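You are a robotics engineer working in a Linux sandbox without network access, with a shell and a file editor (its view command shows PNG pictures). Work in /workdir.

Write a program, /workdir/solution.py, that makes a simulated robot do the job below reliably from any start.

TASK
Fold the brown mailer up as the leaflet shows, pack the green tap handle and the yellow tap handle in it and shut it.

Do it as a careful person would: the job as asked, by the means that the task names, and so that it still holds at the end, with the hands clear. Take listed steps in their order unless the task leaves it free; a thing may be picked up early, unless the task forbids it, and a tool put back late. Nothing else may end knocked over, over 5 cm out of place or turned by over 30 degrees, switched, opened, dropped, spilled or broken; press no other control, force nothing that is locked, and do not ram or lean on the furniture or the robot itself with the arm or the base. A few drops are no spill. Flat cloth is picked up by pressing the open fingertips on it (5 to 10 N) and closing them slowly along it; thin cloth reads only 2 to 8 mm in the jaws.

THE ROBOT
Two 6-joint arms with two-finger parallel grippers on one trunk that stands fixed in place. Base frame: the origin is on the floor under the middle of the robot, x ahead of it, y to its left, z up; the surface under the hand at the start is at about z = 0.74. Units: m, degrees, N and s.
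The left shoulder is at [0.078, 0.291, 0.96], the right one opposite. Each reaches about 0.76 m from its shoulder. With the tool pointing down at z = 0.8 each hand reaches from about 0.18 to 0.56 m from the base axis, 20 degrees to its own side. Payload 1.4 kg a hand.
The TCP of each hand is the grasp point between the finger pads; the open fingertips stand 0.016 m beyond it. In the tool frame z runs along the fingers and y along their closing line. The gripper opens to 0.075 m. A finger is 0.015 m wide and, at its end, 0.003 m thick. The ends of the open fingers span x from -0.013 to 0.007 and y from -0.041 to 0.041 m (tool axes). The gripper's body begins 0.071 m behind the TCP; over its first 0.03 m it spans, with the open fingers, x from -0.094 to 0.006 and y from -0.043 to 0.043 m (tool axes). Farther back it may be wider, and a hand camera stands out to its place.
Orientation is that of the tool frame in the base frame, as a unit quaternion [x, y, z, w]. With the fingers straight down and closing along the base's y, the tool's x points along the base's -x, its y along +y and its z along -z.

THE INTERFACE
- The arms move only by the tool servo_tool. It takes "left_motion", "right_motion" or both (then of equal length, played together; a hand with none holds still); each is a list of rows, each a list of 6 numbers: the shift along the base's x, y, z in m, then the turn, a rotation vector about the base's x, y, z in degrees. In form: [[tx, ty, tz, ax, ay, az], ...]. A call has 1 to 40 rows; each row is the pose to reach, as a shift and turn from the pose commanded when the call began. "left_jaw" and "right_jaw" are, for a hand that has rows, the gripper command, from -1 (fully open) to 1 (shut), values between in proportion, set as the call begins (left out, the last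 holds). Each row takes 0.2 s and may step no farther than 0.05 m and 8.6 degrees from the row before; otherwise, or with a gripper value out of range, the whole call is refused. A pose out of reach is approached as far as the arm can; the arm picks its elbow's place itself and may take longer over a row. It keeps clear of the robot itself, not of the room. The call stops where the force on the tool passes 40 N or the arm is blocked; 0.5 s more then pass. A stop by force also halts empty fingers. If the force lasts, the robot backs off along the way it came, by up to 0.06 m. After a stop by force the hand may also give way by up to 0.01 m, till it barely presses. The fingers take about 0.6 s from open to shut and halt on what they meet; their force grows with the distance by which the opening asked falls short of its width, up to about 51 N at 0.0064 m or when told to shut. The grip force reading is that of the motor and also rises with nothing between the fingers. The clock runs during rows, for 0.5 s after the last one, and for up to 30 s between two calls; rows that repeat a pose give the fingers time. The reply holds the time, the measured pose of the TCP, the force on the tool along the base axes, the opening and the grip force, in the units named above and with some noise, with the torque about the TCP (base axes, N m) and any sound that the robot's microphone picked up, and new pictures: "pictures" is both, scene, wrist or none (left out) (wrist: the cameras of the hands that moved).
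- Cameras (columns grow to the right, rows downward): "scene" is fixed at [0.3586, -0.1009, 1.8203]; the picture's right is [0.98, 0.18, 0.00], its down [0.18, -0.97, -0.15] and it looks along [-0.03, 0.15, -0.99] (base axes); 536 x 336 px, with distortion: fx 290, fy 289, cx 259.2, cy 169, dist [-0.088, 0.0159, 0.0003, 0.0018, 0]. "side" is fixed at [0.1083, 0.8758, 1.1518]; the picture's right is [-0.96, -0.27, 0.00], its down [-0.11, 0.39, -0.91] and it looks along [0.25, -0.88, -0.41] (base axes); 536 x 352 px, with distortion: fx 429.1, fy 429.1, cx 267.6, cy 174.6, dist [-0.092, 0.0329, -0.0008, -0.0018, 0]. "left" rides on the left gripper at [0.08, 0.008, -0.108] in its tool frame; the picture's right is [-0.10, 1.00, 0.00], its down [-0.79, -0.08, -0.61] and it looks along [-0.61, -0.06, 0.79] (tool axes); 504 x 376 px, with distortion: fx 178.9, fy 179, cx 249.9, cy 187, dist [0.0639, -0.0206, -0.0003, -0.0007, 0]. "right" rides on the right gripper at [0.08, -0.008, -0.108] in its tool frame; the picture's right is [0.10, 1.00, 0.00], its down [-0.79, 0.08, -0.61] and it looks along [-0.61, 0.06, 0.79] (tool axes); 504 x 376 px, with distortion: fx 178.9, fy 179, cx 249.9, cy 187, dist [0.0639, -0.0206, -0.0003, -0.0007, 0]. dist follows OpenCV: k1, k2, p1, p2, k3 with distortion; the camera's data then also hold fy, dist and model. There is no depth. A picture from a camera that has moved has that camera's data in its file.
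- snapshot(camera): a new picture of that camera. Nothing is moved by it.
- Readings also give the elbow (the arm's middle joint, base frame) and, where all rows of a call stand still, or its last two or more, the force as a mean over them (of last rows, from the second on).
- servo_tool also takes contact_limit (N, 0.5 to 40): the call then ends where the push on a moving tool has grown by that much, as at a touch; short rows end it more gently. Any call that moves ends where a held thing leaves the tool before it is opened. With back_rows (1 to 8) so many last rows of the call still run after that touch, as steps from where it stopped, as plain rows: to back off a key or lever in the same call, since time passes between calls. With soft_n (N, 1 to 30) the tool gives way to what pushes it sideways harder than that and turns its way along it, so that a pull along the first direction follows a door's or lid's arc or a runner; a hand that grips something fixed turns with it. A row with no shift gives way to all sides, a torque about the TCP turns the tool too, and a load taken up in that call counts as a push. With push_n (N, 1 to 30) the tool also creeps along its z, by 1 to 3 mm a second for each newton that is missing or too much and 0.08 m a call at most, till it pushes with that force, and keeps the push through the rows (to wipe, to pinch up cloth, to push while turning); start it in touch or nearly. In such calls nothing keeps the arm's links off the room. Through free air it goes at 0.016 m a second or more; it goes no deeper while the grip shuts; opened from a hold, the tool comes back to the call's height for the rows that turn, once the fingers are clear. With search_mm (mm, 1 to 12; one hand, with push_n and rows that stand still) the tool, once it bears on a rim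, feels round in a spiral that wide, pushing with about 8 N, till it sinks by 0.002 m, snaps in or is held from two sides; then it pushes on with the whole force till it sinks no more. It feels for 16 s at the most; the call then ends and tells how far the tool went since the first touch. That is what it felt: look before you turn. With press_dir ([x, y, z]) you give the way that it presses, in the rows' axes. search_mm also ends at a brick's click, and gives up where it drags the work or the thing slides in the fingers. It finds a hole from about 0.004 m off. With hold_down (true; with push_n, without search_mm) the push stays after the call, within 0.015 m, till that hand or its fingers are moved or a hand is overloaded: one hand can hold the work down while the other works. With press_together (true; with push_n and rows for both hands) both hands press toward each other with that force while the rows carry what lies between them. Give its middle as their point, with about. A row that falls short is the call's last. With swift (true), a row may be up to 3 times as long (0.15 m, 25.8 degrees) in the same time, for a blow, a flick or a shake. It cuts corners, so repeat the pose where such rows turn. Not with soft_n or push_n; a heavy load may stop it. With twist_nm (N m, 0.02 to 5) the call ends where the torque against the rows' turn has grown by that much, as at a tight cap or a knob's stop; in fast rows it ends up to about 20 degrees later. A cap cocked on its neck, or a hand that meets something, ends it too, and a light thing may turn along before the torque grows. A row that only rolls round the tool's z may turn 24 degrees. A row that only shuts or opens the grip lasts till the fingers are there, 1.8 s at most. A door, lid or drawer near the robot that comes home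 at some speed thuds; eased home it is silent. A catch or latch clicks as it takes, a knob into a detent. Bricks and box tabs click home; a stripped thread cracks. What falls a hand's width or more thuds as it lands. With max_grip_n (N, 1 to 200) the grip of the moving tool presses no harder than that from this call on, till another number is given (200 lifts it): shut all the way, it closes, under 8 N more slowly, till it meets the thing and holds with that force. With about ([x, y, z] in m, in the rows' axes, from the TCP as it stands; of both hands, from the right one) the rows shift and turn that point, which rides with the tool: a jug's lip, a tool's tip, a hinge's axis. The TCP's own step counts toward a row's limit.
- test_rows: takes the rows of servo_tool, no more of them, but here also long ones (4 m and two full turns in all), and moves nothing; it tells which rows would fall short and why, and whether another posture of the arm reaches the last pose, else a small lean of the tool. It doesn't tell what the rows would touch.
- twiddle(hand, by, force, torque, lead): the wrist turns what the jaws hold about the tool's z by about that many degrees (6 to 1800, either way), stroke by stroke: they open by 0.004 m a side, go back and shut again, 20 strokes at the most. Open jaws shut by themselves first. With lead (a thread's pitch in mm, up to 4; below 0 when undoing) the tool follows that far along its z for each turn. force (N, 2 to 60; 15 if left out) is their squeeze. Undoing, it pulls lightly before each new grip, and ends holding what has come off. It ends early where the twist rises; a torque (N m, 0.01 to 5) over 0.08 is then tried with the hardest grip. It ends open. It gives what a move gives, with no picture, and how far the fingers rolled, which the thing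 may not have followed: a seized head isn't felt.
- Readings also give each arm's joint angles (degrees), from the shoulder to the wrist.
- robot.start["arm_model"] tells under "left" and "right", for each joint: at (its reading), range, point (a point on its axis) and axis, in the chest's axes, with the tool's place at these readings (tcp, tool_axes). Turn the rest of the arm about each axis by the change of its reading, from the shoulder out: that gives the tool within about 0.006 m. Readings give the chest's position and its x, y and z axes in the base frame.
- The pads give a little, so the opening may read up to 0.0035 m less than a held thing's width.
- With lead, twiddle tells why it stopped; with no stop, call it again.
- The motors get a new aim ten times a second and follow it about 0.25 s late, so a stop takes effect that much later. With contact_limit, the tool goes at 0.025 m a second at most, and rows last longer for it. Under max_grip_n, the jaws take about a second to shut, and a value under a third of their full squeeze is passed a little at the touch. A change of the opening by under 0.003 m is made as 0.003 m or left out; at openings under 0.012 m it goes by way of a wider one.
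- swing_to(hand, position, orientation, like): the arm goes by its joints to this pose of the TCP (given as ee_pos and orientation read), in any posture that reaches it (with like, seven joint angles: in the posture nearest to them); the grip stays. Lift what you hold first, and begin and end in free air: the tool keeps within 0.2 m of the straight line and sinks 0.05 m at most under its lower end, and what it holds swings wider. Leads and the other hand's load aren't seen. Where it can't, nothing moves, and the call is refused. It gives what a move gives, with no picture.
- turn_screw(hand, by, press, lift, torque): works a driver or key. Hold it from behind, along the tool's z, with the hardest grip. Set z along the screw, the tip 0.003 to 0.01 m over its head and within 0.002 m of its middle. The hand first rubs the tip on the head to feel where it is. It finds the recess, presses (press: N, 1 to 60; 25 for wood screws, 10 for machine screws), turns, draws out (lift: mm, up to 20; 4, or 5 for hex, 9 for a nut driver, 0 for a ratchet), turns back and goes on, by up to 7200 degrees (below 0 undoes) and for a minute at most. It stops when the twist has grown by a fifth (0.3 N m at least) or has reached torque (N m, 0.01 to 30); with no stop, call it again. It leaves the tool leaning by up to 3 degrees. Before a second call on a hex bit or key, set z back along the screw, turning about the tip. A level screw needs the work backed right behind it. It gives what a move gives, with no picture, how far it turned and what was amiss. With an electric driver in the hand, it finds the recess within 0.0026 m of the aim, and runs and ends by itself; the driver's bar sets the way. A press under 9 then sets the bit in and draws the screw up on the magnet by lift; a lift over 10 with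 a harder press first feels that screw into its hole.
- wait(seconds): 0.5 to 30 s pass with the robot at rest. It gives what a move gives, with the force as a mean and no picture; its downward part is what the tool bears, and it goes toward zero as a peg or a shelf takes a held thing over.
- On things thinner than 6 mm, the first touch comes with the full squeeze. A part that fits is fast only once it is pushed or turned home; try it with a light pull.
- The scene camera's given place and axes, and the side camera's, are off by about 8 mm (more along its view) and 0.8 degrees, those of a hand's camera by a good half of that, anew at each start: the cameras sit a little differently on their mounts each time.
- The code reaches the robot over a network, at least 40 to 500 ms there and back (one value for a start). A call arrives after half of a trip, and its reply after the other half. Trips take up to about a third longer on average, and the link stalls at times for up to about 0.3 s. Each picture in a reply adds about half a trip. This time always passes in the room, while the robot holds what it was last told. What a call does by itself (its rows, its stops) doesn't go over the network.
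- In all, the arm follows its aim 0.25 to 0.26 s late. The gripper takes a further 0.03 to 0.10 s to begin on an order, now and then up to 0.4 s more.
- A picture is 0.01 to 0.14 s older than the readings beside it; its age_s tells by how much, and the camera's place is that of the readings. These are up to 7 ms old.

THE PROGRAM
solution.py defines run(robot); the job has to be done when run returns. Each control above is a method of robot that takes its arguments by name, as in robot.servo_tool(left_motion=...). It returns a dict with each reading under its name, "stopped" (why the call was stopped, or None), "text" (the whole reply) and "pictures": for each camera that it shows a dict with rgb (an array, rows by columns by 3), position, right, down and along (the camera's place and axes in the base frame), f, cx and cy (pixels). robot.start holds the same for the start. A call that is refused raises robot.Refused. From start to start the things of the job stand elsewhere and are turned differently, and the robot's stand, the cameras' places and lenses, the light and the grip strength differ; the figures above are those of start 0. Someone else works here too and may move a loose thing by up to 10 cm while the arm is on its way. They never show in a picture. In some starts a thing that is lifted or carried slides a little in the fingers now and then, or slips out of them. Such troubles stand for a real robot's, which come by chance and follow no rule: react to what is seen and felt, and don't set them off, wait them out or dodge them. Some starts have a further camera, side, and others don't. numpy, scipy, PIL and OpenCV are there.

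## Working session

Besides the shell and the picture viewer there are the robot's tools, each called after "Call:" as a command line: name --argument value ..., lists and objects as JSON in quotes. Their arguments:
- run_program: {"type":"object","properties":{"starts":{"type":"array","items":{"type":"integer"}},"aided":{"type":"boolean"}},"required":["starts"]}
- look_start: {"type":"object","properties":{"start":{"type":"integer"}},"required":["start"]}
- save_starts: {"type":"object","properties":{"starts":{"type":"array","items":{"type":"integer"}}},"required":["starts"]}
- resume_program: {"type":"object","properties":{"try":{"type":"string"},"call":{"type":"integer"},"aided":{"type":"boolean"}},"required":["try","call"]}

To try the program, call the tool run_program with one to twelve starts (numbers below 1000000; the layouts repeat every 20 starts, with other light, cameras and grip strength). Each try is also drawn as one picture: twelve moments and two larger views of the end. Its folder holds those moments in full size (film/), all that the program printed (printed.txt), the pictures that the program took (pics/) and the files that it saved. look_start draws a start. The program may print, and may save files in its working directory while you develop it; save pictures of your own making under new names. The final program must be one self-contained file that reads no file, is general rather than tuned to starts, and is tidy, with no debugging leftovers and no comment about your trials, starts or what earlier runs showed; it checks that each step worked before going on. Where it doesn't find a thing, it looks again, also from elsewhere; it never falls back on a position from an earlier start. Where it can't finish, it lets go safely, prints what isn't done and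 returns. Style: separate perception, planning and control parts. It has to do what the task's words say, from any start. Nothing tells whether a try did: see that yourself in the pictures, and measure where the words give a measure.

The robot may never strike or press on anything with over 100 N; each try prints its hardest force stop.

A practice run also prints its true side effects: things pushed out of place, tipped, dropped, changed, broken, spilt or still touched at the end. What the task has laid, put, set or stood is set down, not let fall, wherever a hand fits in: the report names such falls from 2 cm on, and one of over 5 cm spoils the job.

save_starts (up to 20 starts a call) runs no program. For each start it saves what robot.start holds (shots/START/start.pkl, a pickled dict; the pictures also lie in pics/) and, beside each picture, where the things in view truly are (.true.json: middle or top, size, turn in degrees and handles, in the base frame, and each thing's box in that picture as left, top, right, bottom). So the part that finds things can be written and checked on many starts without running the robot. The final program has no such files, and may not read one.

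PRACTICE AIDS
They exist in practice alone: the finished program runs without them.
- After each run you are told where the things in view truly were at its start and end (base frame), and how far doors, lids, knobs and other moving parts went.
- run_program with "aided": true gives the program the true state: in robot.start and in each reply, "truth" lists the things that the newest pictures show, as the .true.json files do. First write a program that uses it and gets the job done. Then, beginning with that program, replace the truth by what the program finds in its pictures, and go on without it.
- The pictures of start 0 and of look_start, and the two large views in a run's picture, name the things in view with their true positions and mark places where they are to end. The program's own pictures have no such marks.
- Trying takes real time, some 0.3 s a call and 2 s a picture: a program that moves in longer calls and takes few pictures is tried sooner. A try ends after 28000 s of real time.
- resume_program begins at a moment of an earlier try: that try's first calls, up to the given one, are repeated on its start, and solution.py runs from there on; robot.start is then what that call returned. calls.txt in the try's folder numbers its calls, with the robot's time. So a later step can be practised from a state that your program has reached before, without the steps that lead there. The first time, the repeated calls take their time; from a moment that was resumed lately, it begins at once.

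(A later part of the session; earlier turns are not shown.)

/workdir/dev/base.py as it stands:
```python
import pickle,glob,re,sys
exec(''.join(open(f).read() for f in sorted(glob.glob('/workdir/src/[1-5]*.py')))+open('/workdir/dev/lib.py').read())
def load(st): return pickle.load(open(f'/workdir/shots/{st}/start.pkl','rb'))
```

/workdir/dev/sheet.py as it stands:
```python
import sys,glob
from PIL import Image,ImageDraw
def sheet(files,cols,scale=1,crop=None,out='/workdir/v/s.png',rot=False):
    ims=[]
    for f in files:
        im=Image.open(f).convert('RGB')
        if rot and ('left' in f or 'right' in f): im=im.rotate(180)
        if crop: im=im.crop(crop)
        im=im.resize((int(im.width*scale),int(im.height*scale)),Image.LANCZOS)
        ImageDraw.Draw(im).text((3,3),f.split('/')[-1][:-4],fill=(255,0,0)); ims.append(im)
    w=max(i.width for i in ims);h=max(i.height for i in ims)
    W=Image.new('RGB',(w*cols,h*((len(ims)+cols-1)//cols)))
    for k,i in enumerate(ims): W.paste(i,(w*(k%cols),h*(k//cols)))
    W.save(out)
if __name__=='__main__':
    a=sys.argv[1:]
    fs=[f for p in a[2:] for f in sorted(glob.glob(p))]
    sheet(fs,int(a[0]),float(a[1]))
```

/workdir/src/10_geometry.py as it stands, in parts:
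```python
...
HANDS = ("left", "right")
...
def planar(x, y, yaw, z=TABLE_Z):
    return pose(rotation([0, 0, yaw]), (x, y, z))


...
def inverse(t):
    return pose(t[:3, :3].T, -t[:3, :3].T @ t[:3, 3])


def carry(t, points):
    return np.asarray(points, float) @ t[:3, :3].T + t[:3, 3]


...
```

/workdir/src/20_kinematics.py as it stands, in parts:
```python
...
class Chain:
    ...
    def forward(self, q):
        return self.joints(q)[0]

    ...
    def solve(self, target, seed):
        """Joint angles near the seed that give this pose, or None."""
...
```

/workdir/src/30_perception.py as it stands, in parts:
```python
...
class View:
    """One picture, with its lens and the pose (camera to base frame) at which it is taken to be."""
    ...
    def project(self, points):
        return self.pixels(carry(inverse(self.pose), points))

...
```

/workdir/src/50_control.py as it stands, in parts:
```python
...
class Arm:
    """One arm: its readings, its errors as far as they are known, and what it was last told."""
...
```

View /workdir/v/s.png

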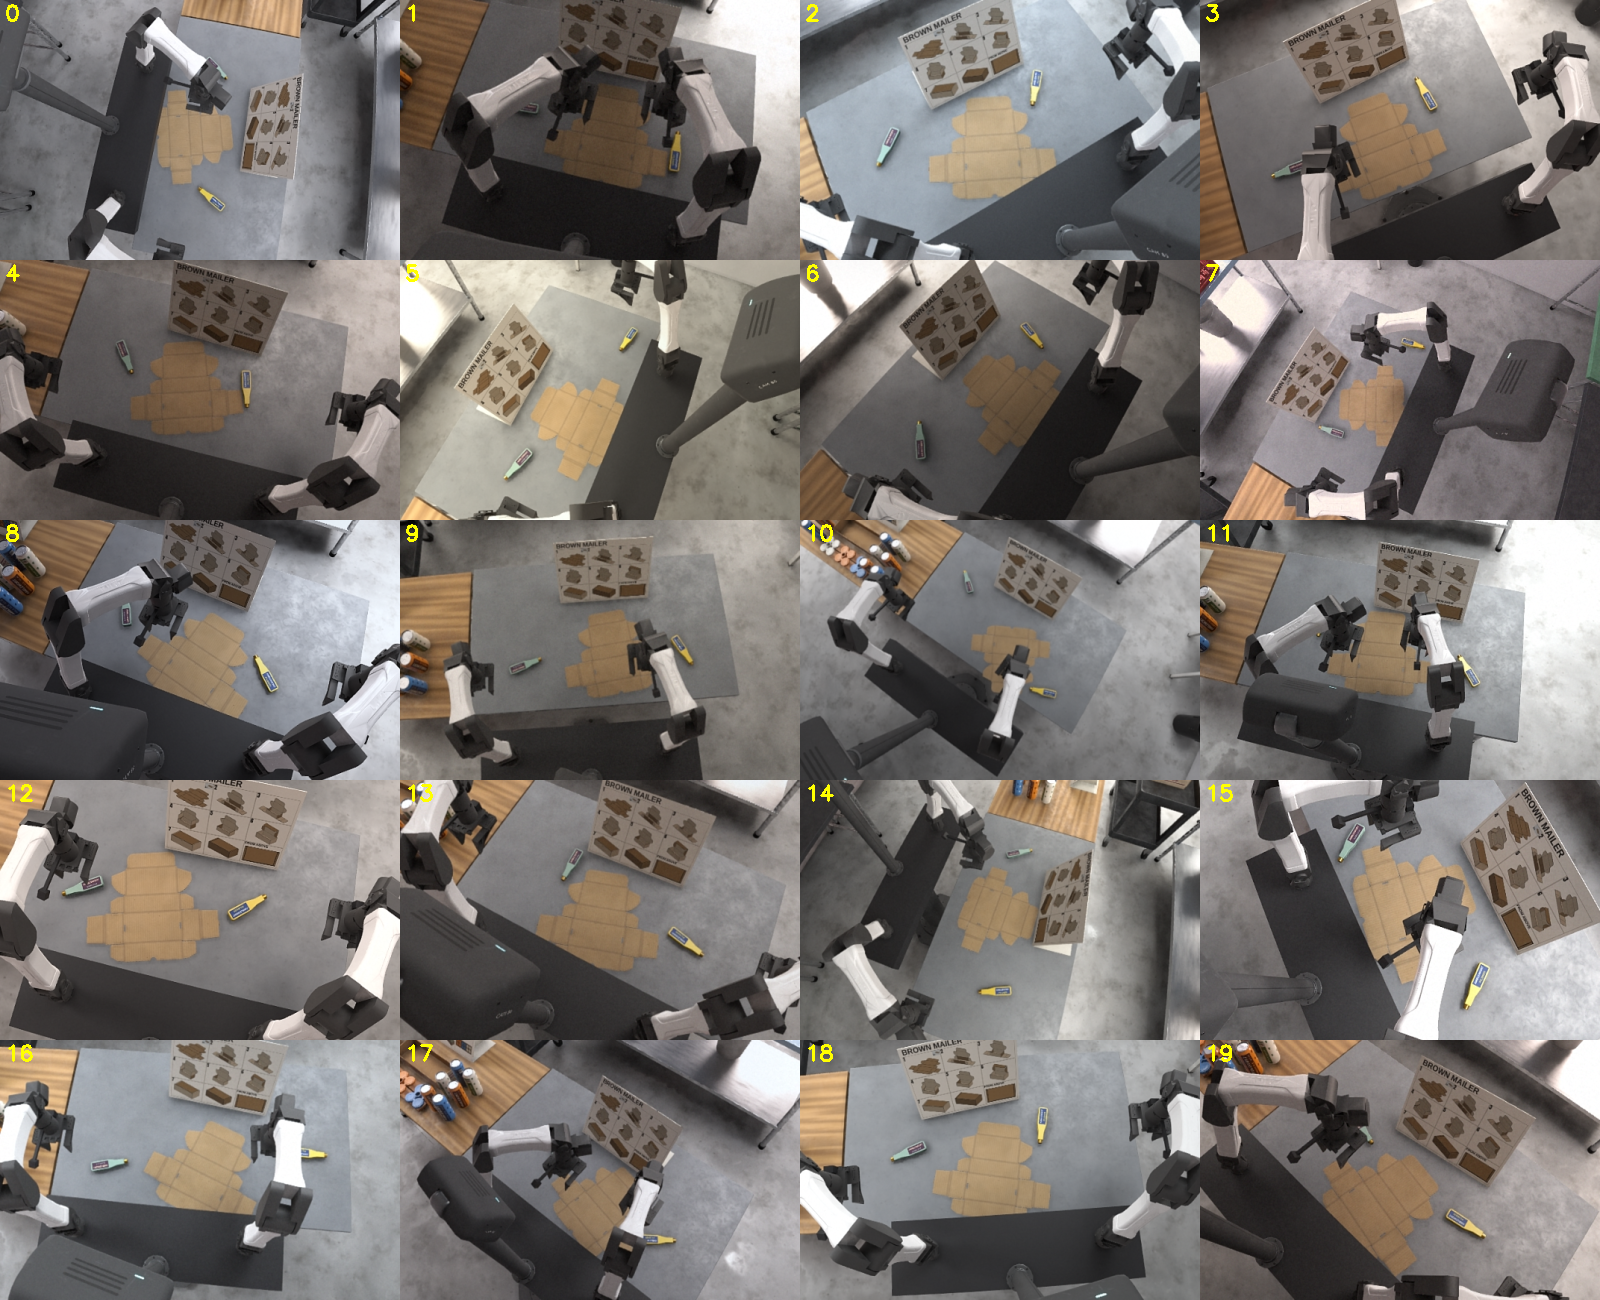

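```bash
cd /workdir/dev; python3 - <<'E'
from base import *
for st in range(20):
    S=load(st); p=S['pictures']['scene']
    print(st,[ (np.round(np.array(S[h+'_ee_pos'])*1000).astype(int).tolist(), np.round(np.array(S[h+'_joint angles'])[[0,1,3,4,5,6]]).astype(int).tolist()) for h in HANDS],'cam',np.round(np.array(p['position'])*1000).astype(int).tolist(),round(p['f']),p['rgb'].shape[:2],round(S['arm_model']['left']['point'][0][1],3))
E
ls ../runs/056_start3/pics | grep -E 'left|right' | grep png | head
```

```text
0 [([297, 151, 975], [28, 10, 95, 75, 89, 27]), ([284, -432, 976], [-26, 7, 98, 76, 90, -25])] cam [359, -101, 1820] 290 (336, 536) 0.3
1 [([317, 98, 951], [34, 20, 88, 72, 89, 33]), ([358, -164, 950], [21, 21, 86, 72, 89, 21])] cam [64, -29, 1731] 355 (336, 536) 0.3
2 [([277, 572, 949], [-46, 23, 84, 72, 90, -45]), ([287, -418, 984], [-23, 6, 97, 78, 91, -22])] cam [56, 216, 1812] 406 (336, 536) 0.3
3 [([341, 203, 974], [17, 14, 90, 76, 90, 17]), ([358, -480, 952], [-28, 25, 80, 74, 91, -26])] cam [251, 73, 1852] 377 (336, 536) 0.3
4 [([238, 490, 989], [-41, 4, 98, 77, 90, -40]), ([353, -482, 952], [-28, 24, 82, 73, 91, -27])] cam [172, -20, 1850] 366 (336, 536) 0.3
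5 [([275, 444, 981], [-29, 6, 98, 77, 90, -28]), ([304, -547, 951], [-40, 23, 83, 73, 90, -39])] cam [137, 280, 1794] 329 (336, 536) 0.3
6 [([295, 405, 972], [-20, 7, 100, 75, 91, -19]), ([258, -587, 951], [-50, 22, 84, 72, 91, -49])] cam [149, 233, 1781] 346 (336, 536) 0.3
7 [([272, 447, 972], [-30, 5, 101, 74, 90, -29]), ([356, -168, 950], [21, 20, 87, 72, 89, 20])] cam [149, 156, 1824] 252 (336, 536) 0.3
8 [([316, 100, 950], [34, 20, 88, 72, 89, 32]), ([263, -466, 1010], [-34, 6, 91, 83, 90, -33])] cam [41, -125, 1762] 364 (336, 536) 0.3
9 [([297, 400, 948], [-19, 7, 104, 70, 91, -19]), ([324, -225, 996], [14, 10, 90, 80, 90, 13])] cam [113, -26, 2153] 423 (336, 536) 0.3
10 [([290, 414, 950], [-22, 7, 104, 70, 90, -22]), ([328, -217, 951], [14, 11, 99, 70, 89, 14])] cam [302, -183, 1845] 256 (336, 536) 0.3
11 [([258, 84, 1016], [42, 12, 83, 84, 89, 41]), ([352, -176, 951], [20, 20, 88, 73, 90, 20])] cam [-87, -183, 2051] 423 (336, 536) 0.3
12 [([374, 331, 950], [-5, 19, 89, 72, 90, -6]), ([371, -450, 951], [-23, 25, 81, 74, 91, -22])] cam [169, -77, 1815] 420 (336, 536) 0.3
13 [([283, 436, 1015], [-27, 7, 90, 84, 90, -26]), ([295, -556, 952], [-42, 23, 83, 73, 91, -41])] cam [2, -152, 1806] 386 (336, 536) 0.3
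14 [([314, 106, 951], [33, 18, 90, 72, 89, 32]), ([324, -530, 952], [-37, 24, 81, 74, 90, -36])] cam [590, -356, 1790] 287 (336, 536) 0.3
15 [([303, 255, 1008], [9, 4, 94, 82, 90, 9]), ([270, -34, 970], [46, 21, 82, 77, 90, 45])] cam [181, -90, 1768] 423 (336, 536) 0.3
16 [([309, 371, 948], [-13, 8, 104, 70, 91, -12]), ([331, -340, 950], [-7, 10, 101, 69, 90, -8])] cam [73, -130, 1866] 389 (336, 536) 0.3
17 [([262, 67, 1004], [43, 15, 82, 82, 89, 42]), ([327, -221, 971], [14, 10, 95, 74, 90, 14])] cam [-27, -316, 2050] 423 (336, 536) 0.3
18 [([215, 512, 1005], [-47, 4, 94, 81, 91, -46]), ([374, -447, 948], [-22, 25, 81, 73, 91, -21])] cam [105, 74, 1830] 375 (336, 536) 0.3
19 [([272, 25, 991], [47, 23, 74, 82, 91, 47]), ([246, -594, 950], [-52, 22, 85, 72, 90, -51])] cam [104, -368, 1767] 398 (336, 536) 0.3
371_left.png
388_left.png
392_right.png
406_right.png
```

```bash
cd /workdir; python3 dev/sheet.py 2 1.5 runs/056_start3/pics/371_left.png runs/056_start3/pics/388_left.png runs/056_start3/pics/392_right.png runs/056_start3/pics/406_right.png; cat dev/design.py | head -60
```

```text
"""offline clearance tool; the acting hand is the left one, the holder the right one (mirrored pose)"""
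from base import *
from scipy.optimize import minimize
from scipy.ndimage import distance_transform_edt as edt
S0=load(3);ARM={h:Arm(h,S0) for h in HANDS}
SDF={}
for n,(_,_,_,o) in PANELS.items():
    m=np.zeros((1280,1280),np.uint8);cv2.fillPoly(m,[np.int32(np.round((np.array([c[:2] for c in o])+320)*2))],1)
    SDF[n]=((edt(1-m)-edt(m))/2).astype(np.float32)
def panel_gap(name,t,P):
    p=carry(inverse(t),P);ij=np.clip(np.round((p[:,:2]+320)*2).astype(int),0,1279)
    a=SDF[name][ij[:,1],ij[:,0]];b=np.abs(p[:,2]-1.5)-1.5
    return np.hypot(np.maximum(a,0),np.maximum(b,0))+np.minimum(np.maximum(a,b),0)
att=leaning
MIR=np.diag([1.,-1,1,1])
def mirror(t): return MIR@t@MIR
@lru_cache
def dense(o):
    return np.vstack([hand_cloud(o),box_points((-94,-43,-88),(6,43,-58),5),box_points((68,-20,-122),(94,20,-95),5)])
def ik(h,t,seed=None):
    ch=ARM[h].chain
    for sd in ([seed] if seed is not None else [])+[ARM[h].q,ARM[h].q*[0,1,1,.3,1,0]]:
        q=ch.solve(t,sd)
        if q is not None and ch.margin(q)>-40: return q
def crossing(name,t,T,o):
    """depth by which a panel cuts through the solid hand"""
    c=np.array([[*p[:2],1.5] for p in PANELS[name][3]])
    return 0
def gaps(tool,o,folds,x,other=None,skip=(),leaf=None,y=0,near=14,root=np.eye(4),pushes=None):
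    M=planar(x,y,0);c=dense(int(o));P=carry(tool,c);g={}
    far=c[:,2]<16-near
    for n,t in panel_poses(folds).items():
        if n in skip: continue
        d=panel_gap(n,root@t,P[far]).min()
        if d<25: g[n]=d
    g['table']=P[c[:,2]<-20,2].min()
    if pushes:
        k=(c[:,2]<2)&(c[:,2]>-12);g['side']=-carry(inverse(root@panel_poses(folds)[pushes]),P[k])[:,2].max()+6
    q=ik('left',M@tool)
    if q is None: g['joint']=-50;return g
    sh=Shape(ARM['left'].chain,q,o);g['joint']=ARM['left'].chain.margin(q);g['trunk']=sh.gap_to(trunk_distance)
    g['table']=min(g['table'],(sh.middles[:,2]-sh.radii).min()-740)
    leaf=leaf or max(580,x+275)
    g['leaf']=sh.gap_to(lambda p:np.maximum((leaf-p[:,0])*cos(25)+(p[:,2]-740)*sin(25),p[:,2]-1010))
    if other is not None:
        q2=ik('right',M@mirror(other[0]))
        g['arm']=sh.gap(Shape(ARM['right'].chain,q2,other[1])) if q2 is not None else -99
    return g
def fmt(g,lim=20): return ' '.join(f"{k.replace('left ','L').replace('right ','R')}={v:.0f}" for k,v in sorted(g.items(),key=lambda kv:kv[1]) if v<lim)
def worst(gs): return {k:min(g[k] for g in gs if k in g) for k in {k for g in gs for k in g}}
def report(label,tool,o,folds,xs,**k): print(label,fmt(worst([gaps(tool,o,folds,x,**k) for x in xs])))
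def best(label,make,start,o,folds,xs,pull=0.002,**k):
    def cost(p):
        g=worst([gaps(make(*p),o,folds,x,**k) for x in xs])
        return sum(np.exp(-min(v,40)/5) for v in g.values())+pull*((p-start)**2).sum()/100
    start=np.array(start,float)
    r=minimize(cost,start,method='Nelder-Mead',options=dict(initial_simplex=np.vstack([start,start+12*np.eye(len(start))]),maxfev=120,xatol=1,fatol=1e-3))
    report(f'{label} {np.round(r.x).astype(int).tolist()}:',make(*r.x),o,folds,xs,**k);return r.x
```

View /workdir/v/s.png

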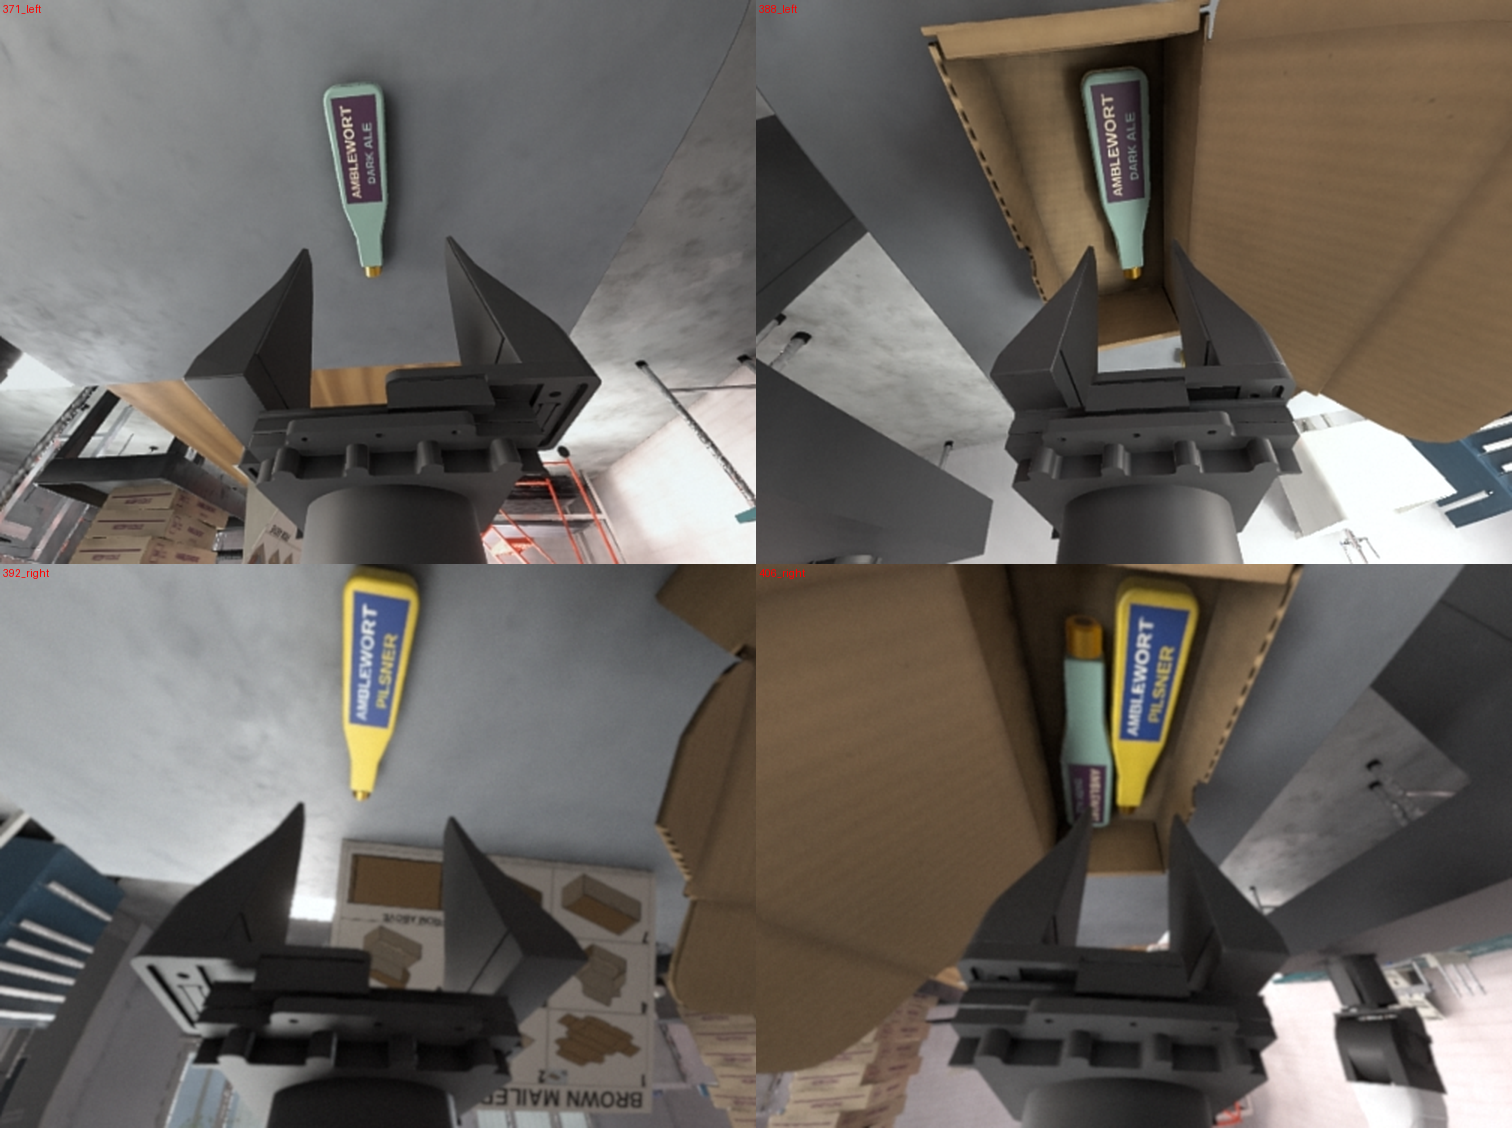

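```bash
cd /workdir/dev; cat > a9.py <<'E'
from base import *
import json
from PIL import Image
# rectify the two close views of the handles (run 056) to read their pattern
off,mounts,place,lags=pickle.load(open('cal_0.3406_0.2032_178.900.pkl','rb'));S=load(3);out=[]
for f,h,c,yaw in(('371_left','left',(475,423),-91),('392_right','right',(566,-192),-173)):
    d=json.load(open(f'../runs/056_start3/pics/{f}.json'));d['rgb']=np.array(Image.open(f'../runs/056_start3/pics/{f}.png').convert('RGB'))
    v=View(h,d);A=Arm(h,S);q=A.chain.solve(v.given@inverse(A.given_mount),A.q);v.pose=A.chain.forward(q+off[h])@mounts[h]
    X,Y=np.meshgrid(np.arange(-90,90,.125),np.arange(-30,30,.125));P=carry(planar(*c,yaw),np.stack([X,Y,X*0+18],-1));uv=np.float32(v.project(P))
    im=cv2.remap(np.uint8(v.rgb[...,::-1]),uv[...,0],uv[...,1],cv2.INTER_CUBIC)
    for x in range(-80,81,10):
        for y in range(-20,21,10): cv2.circle(im,((x+90)*8,(y+30)*8),2+2*(x==0),(0,0,255),-1)
    out.append(im)
cv2.imwrite('../v/s.png',np.vstack(out))
E
python3 a9.py
```

```text
(no output)
```

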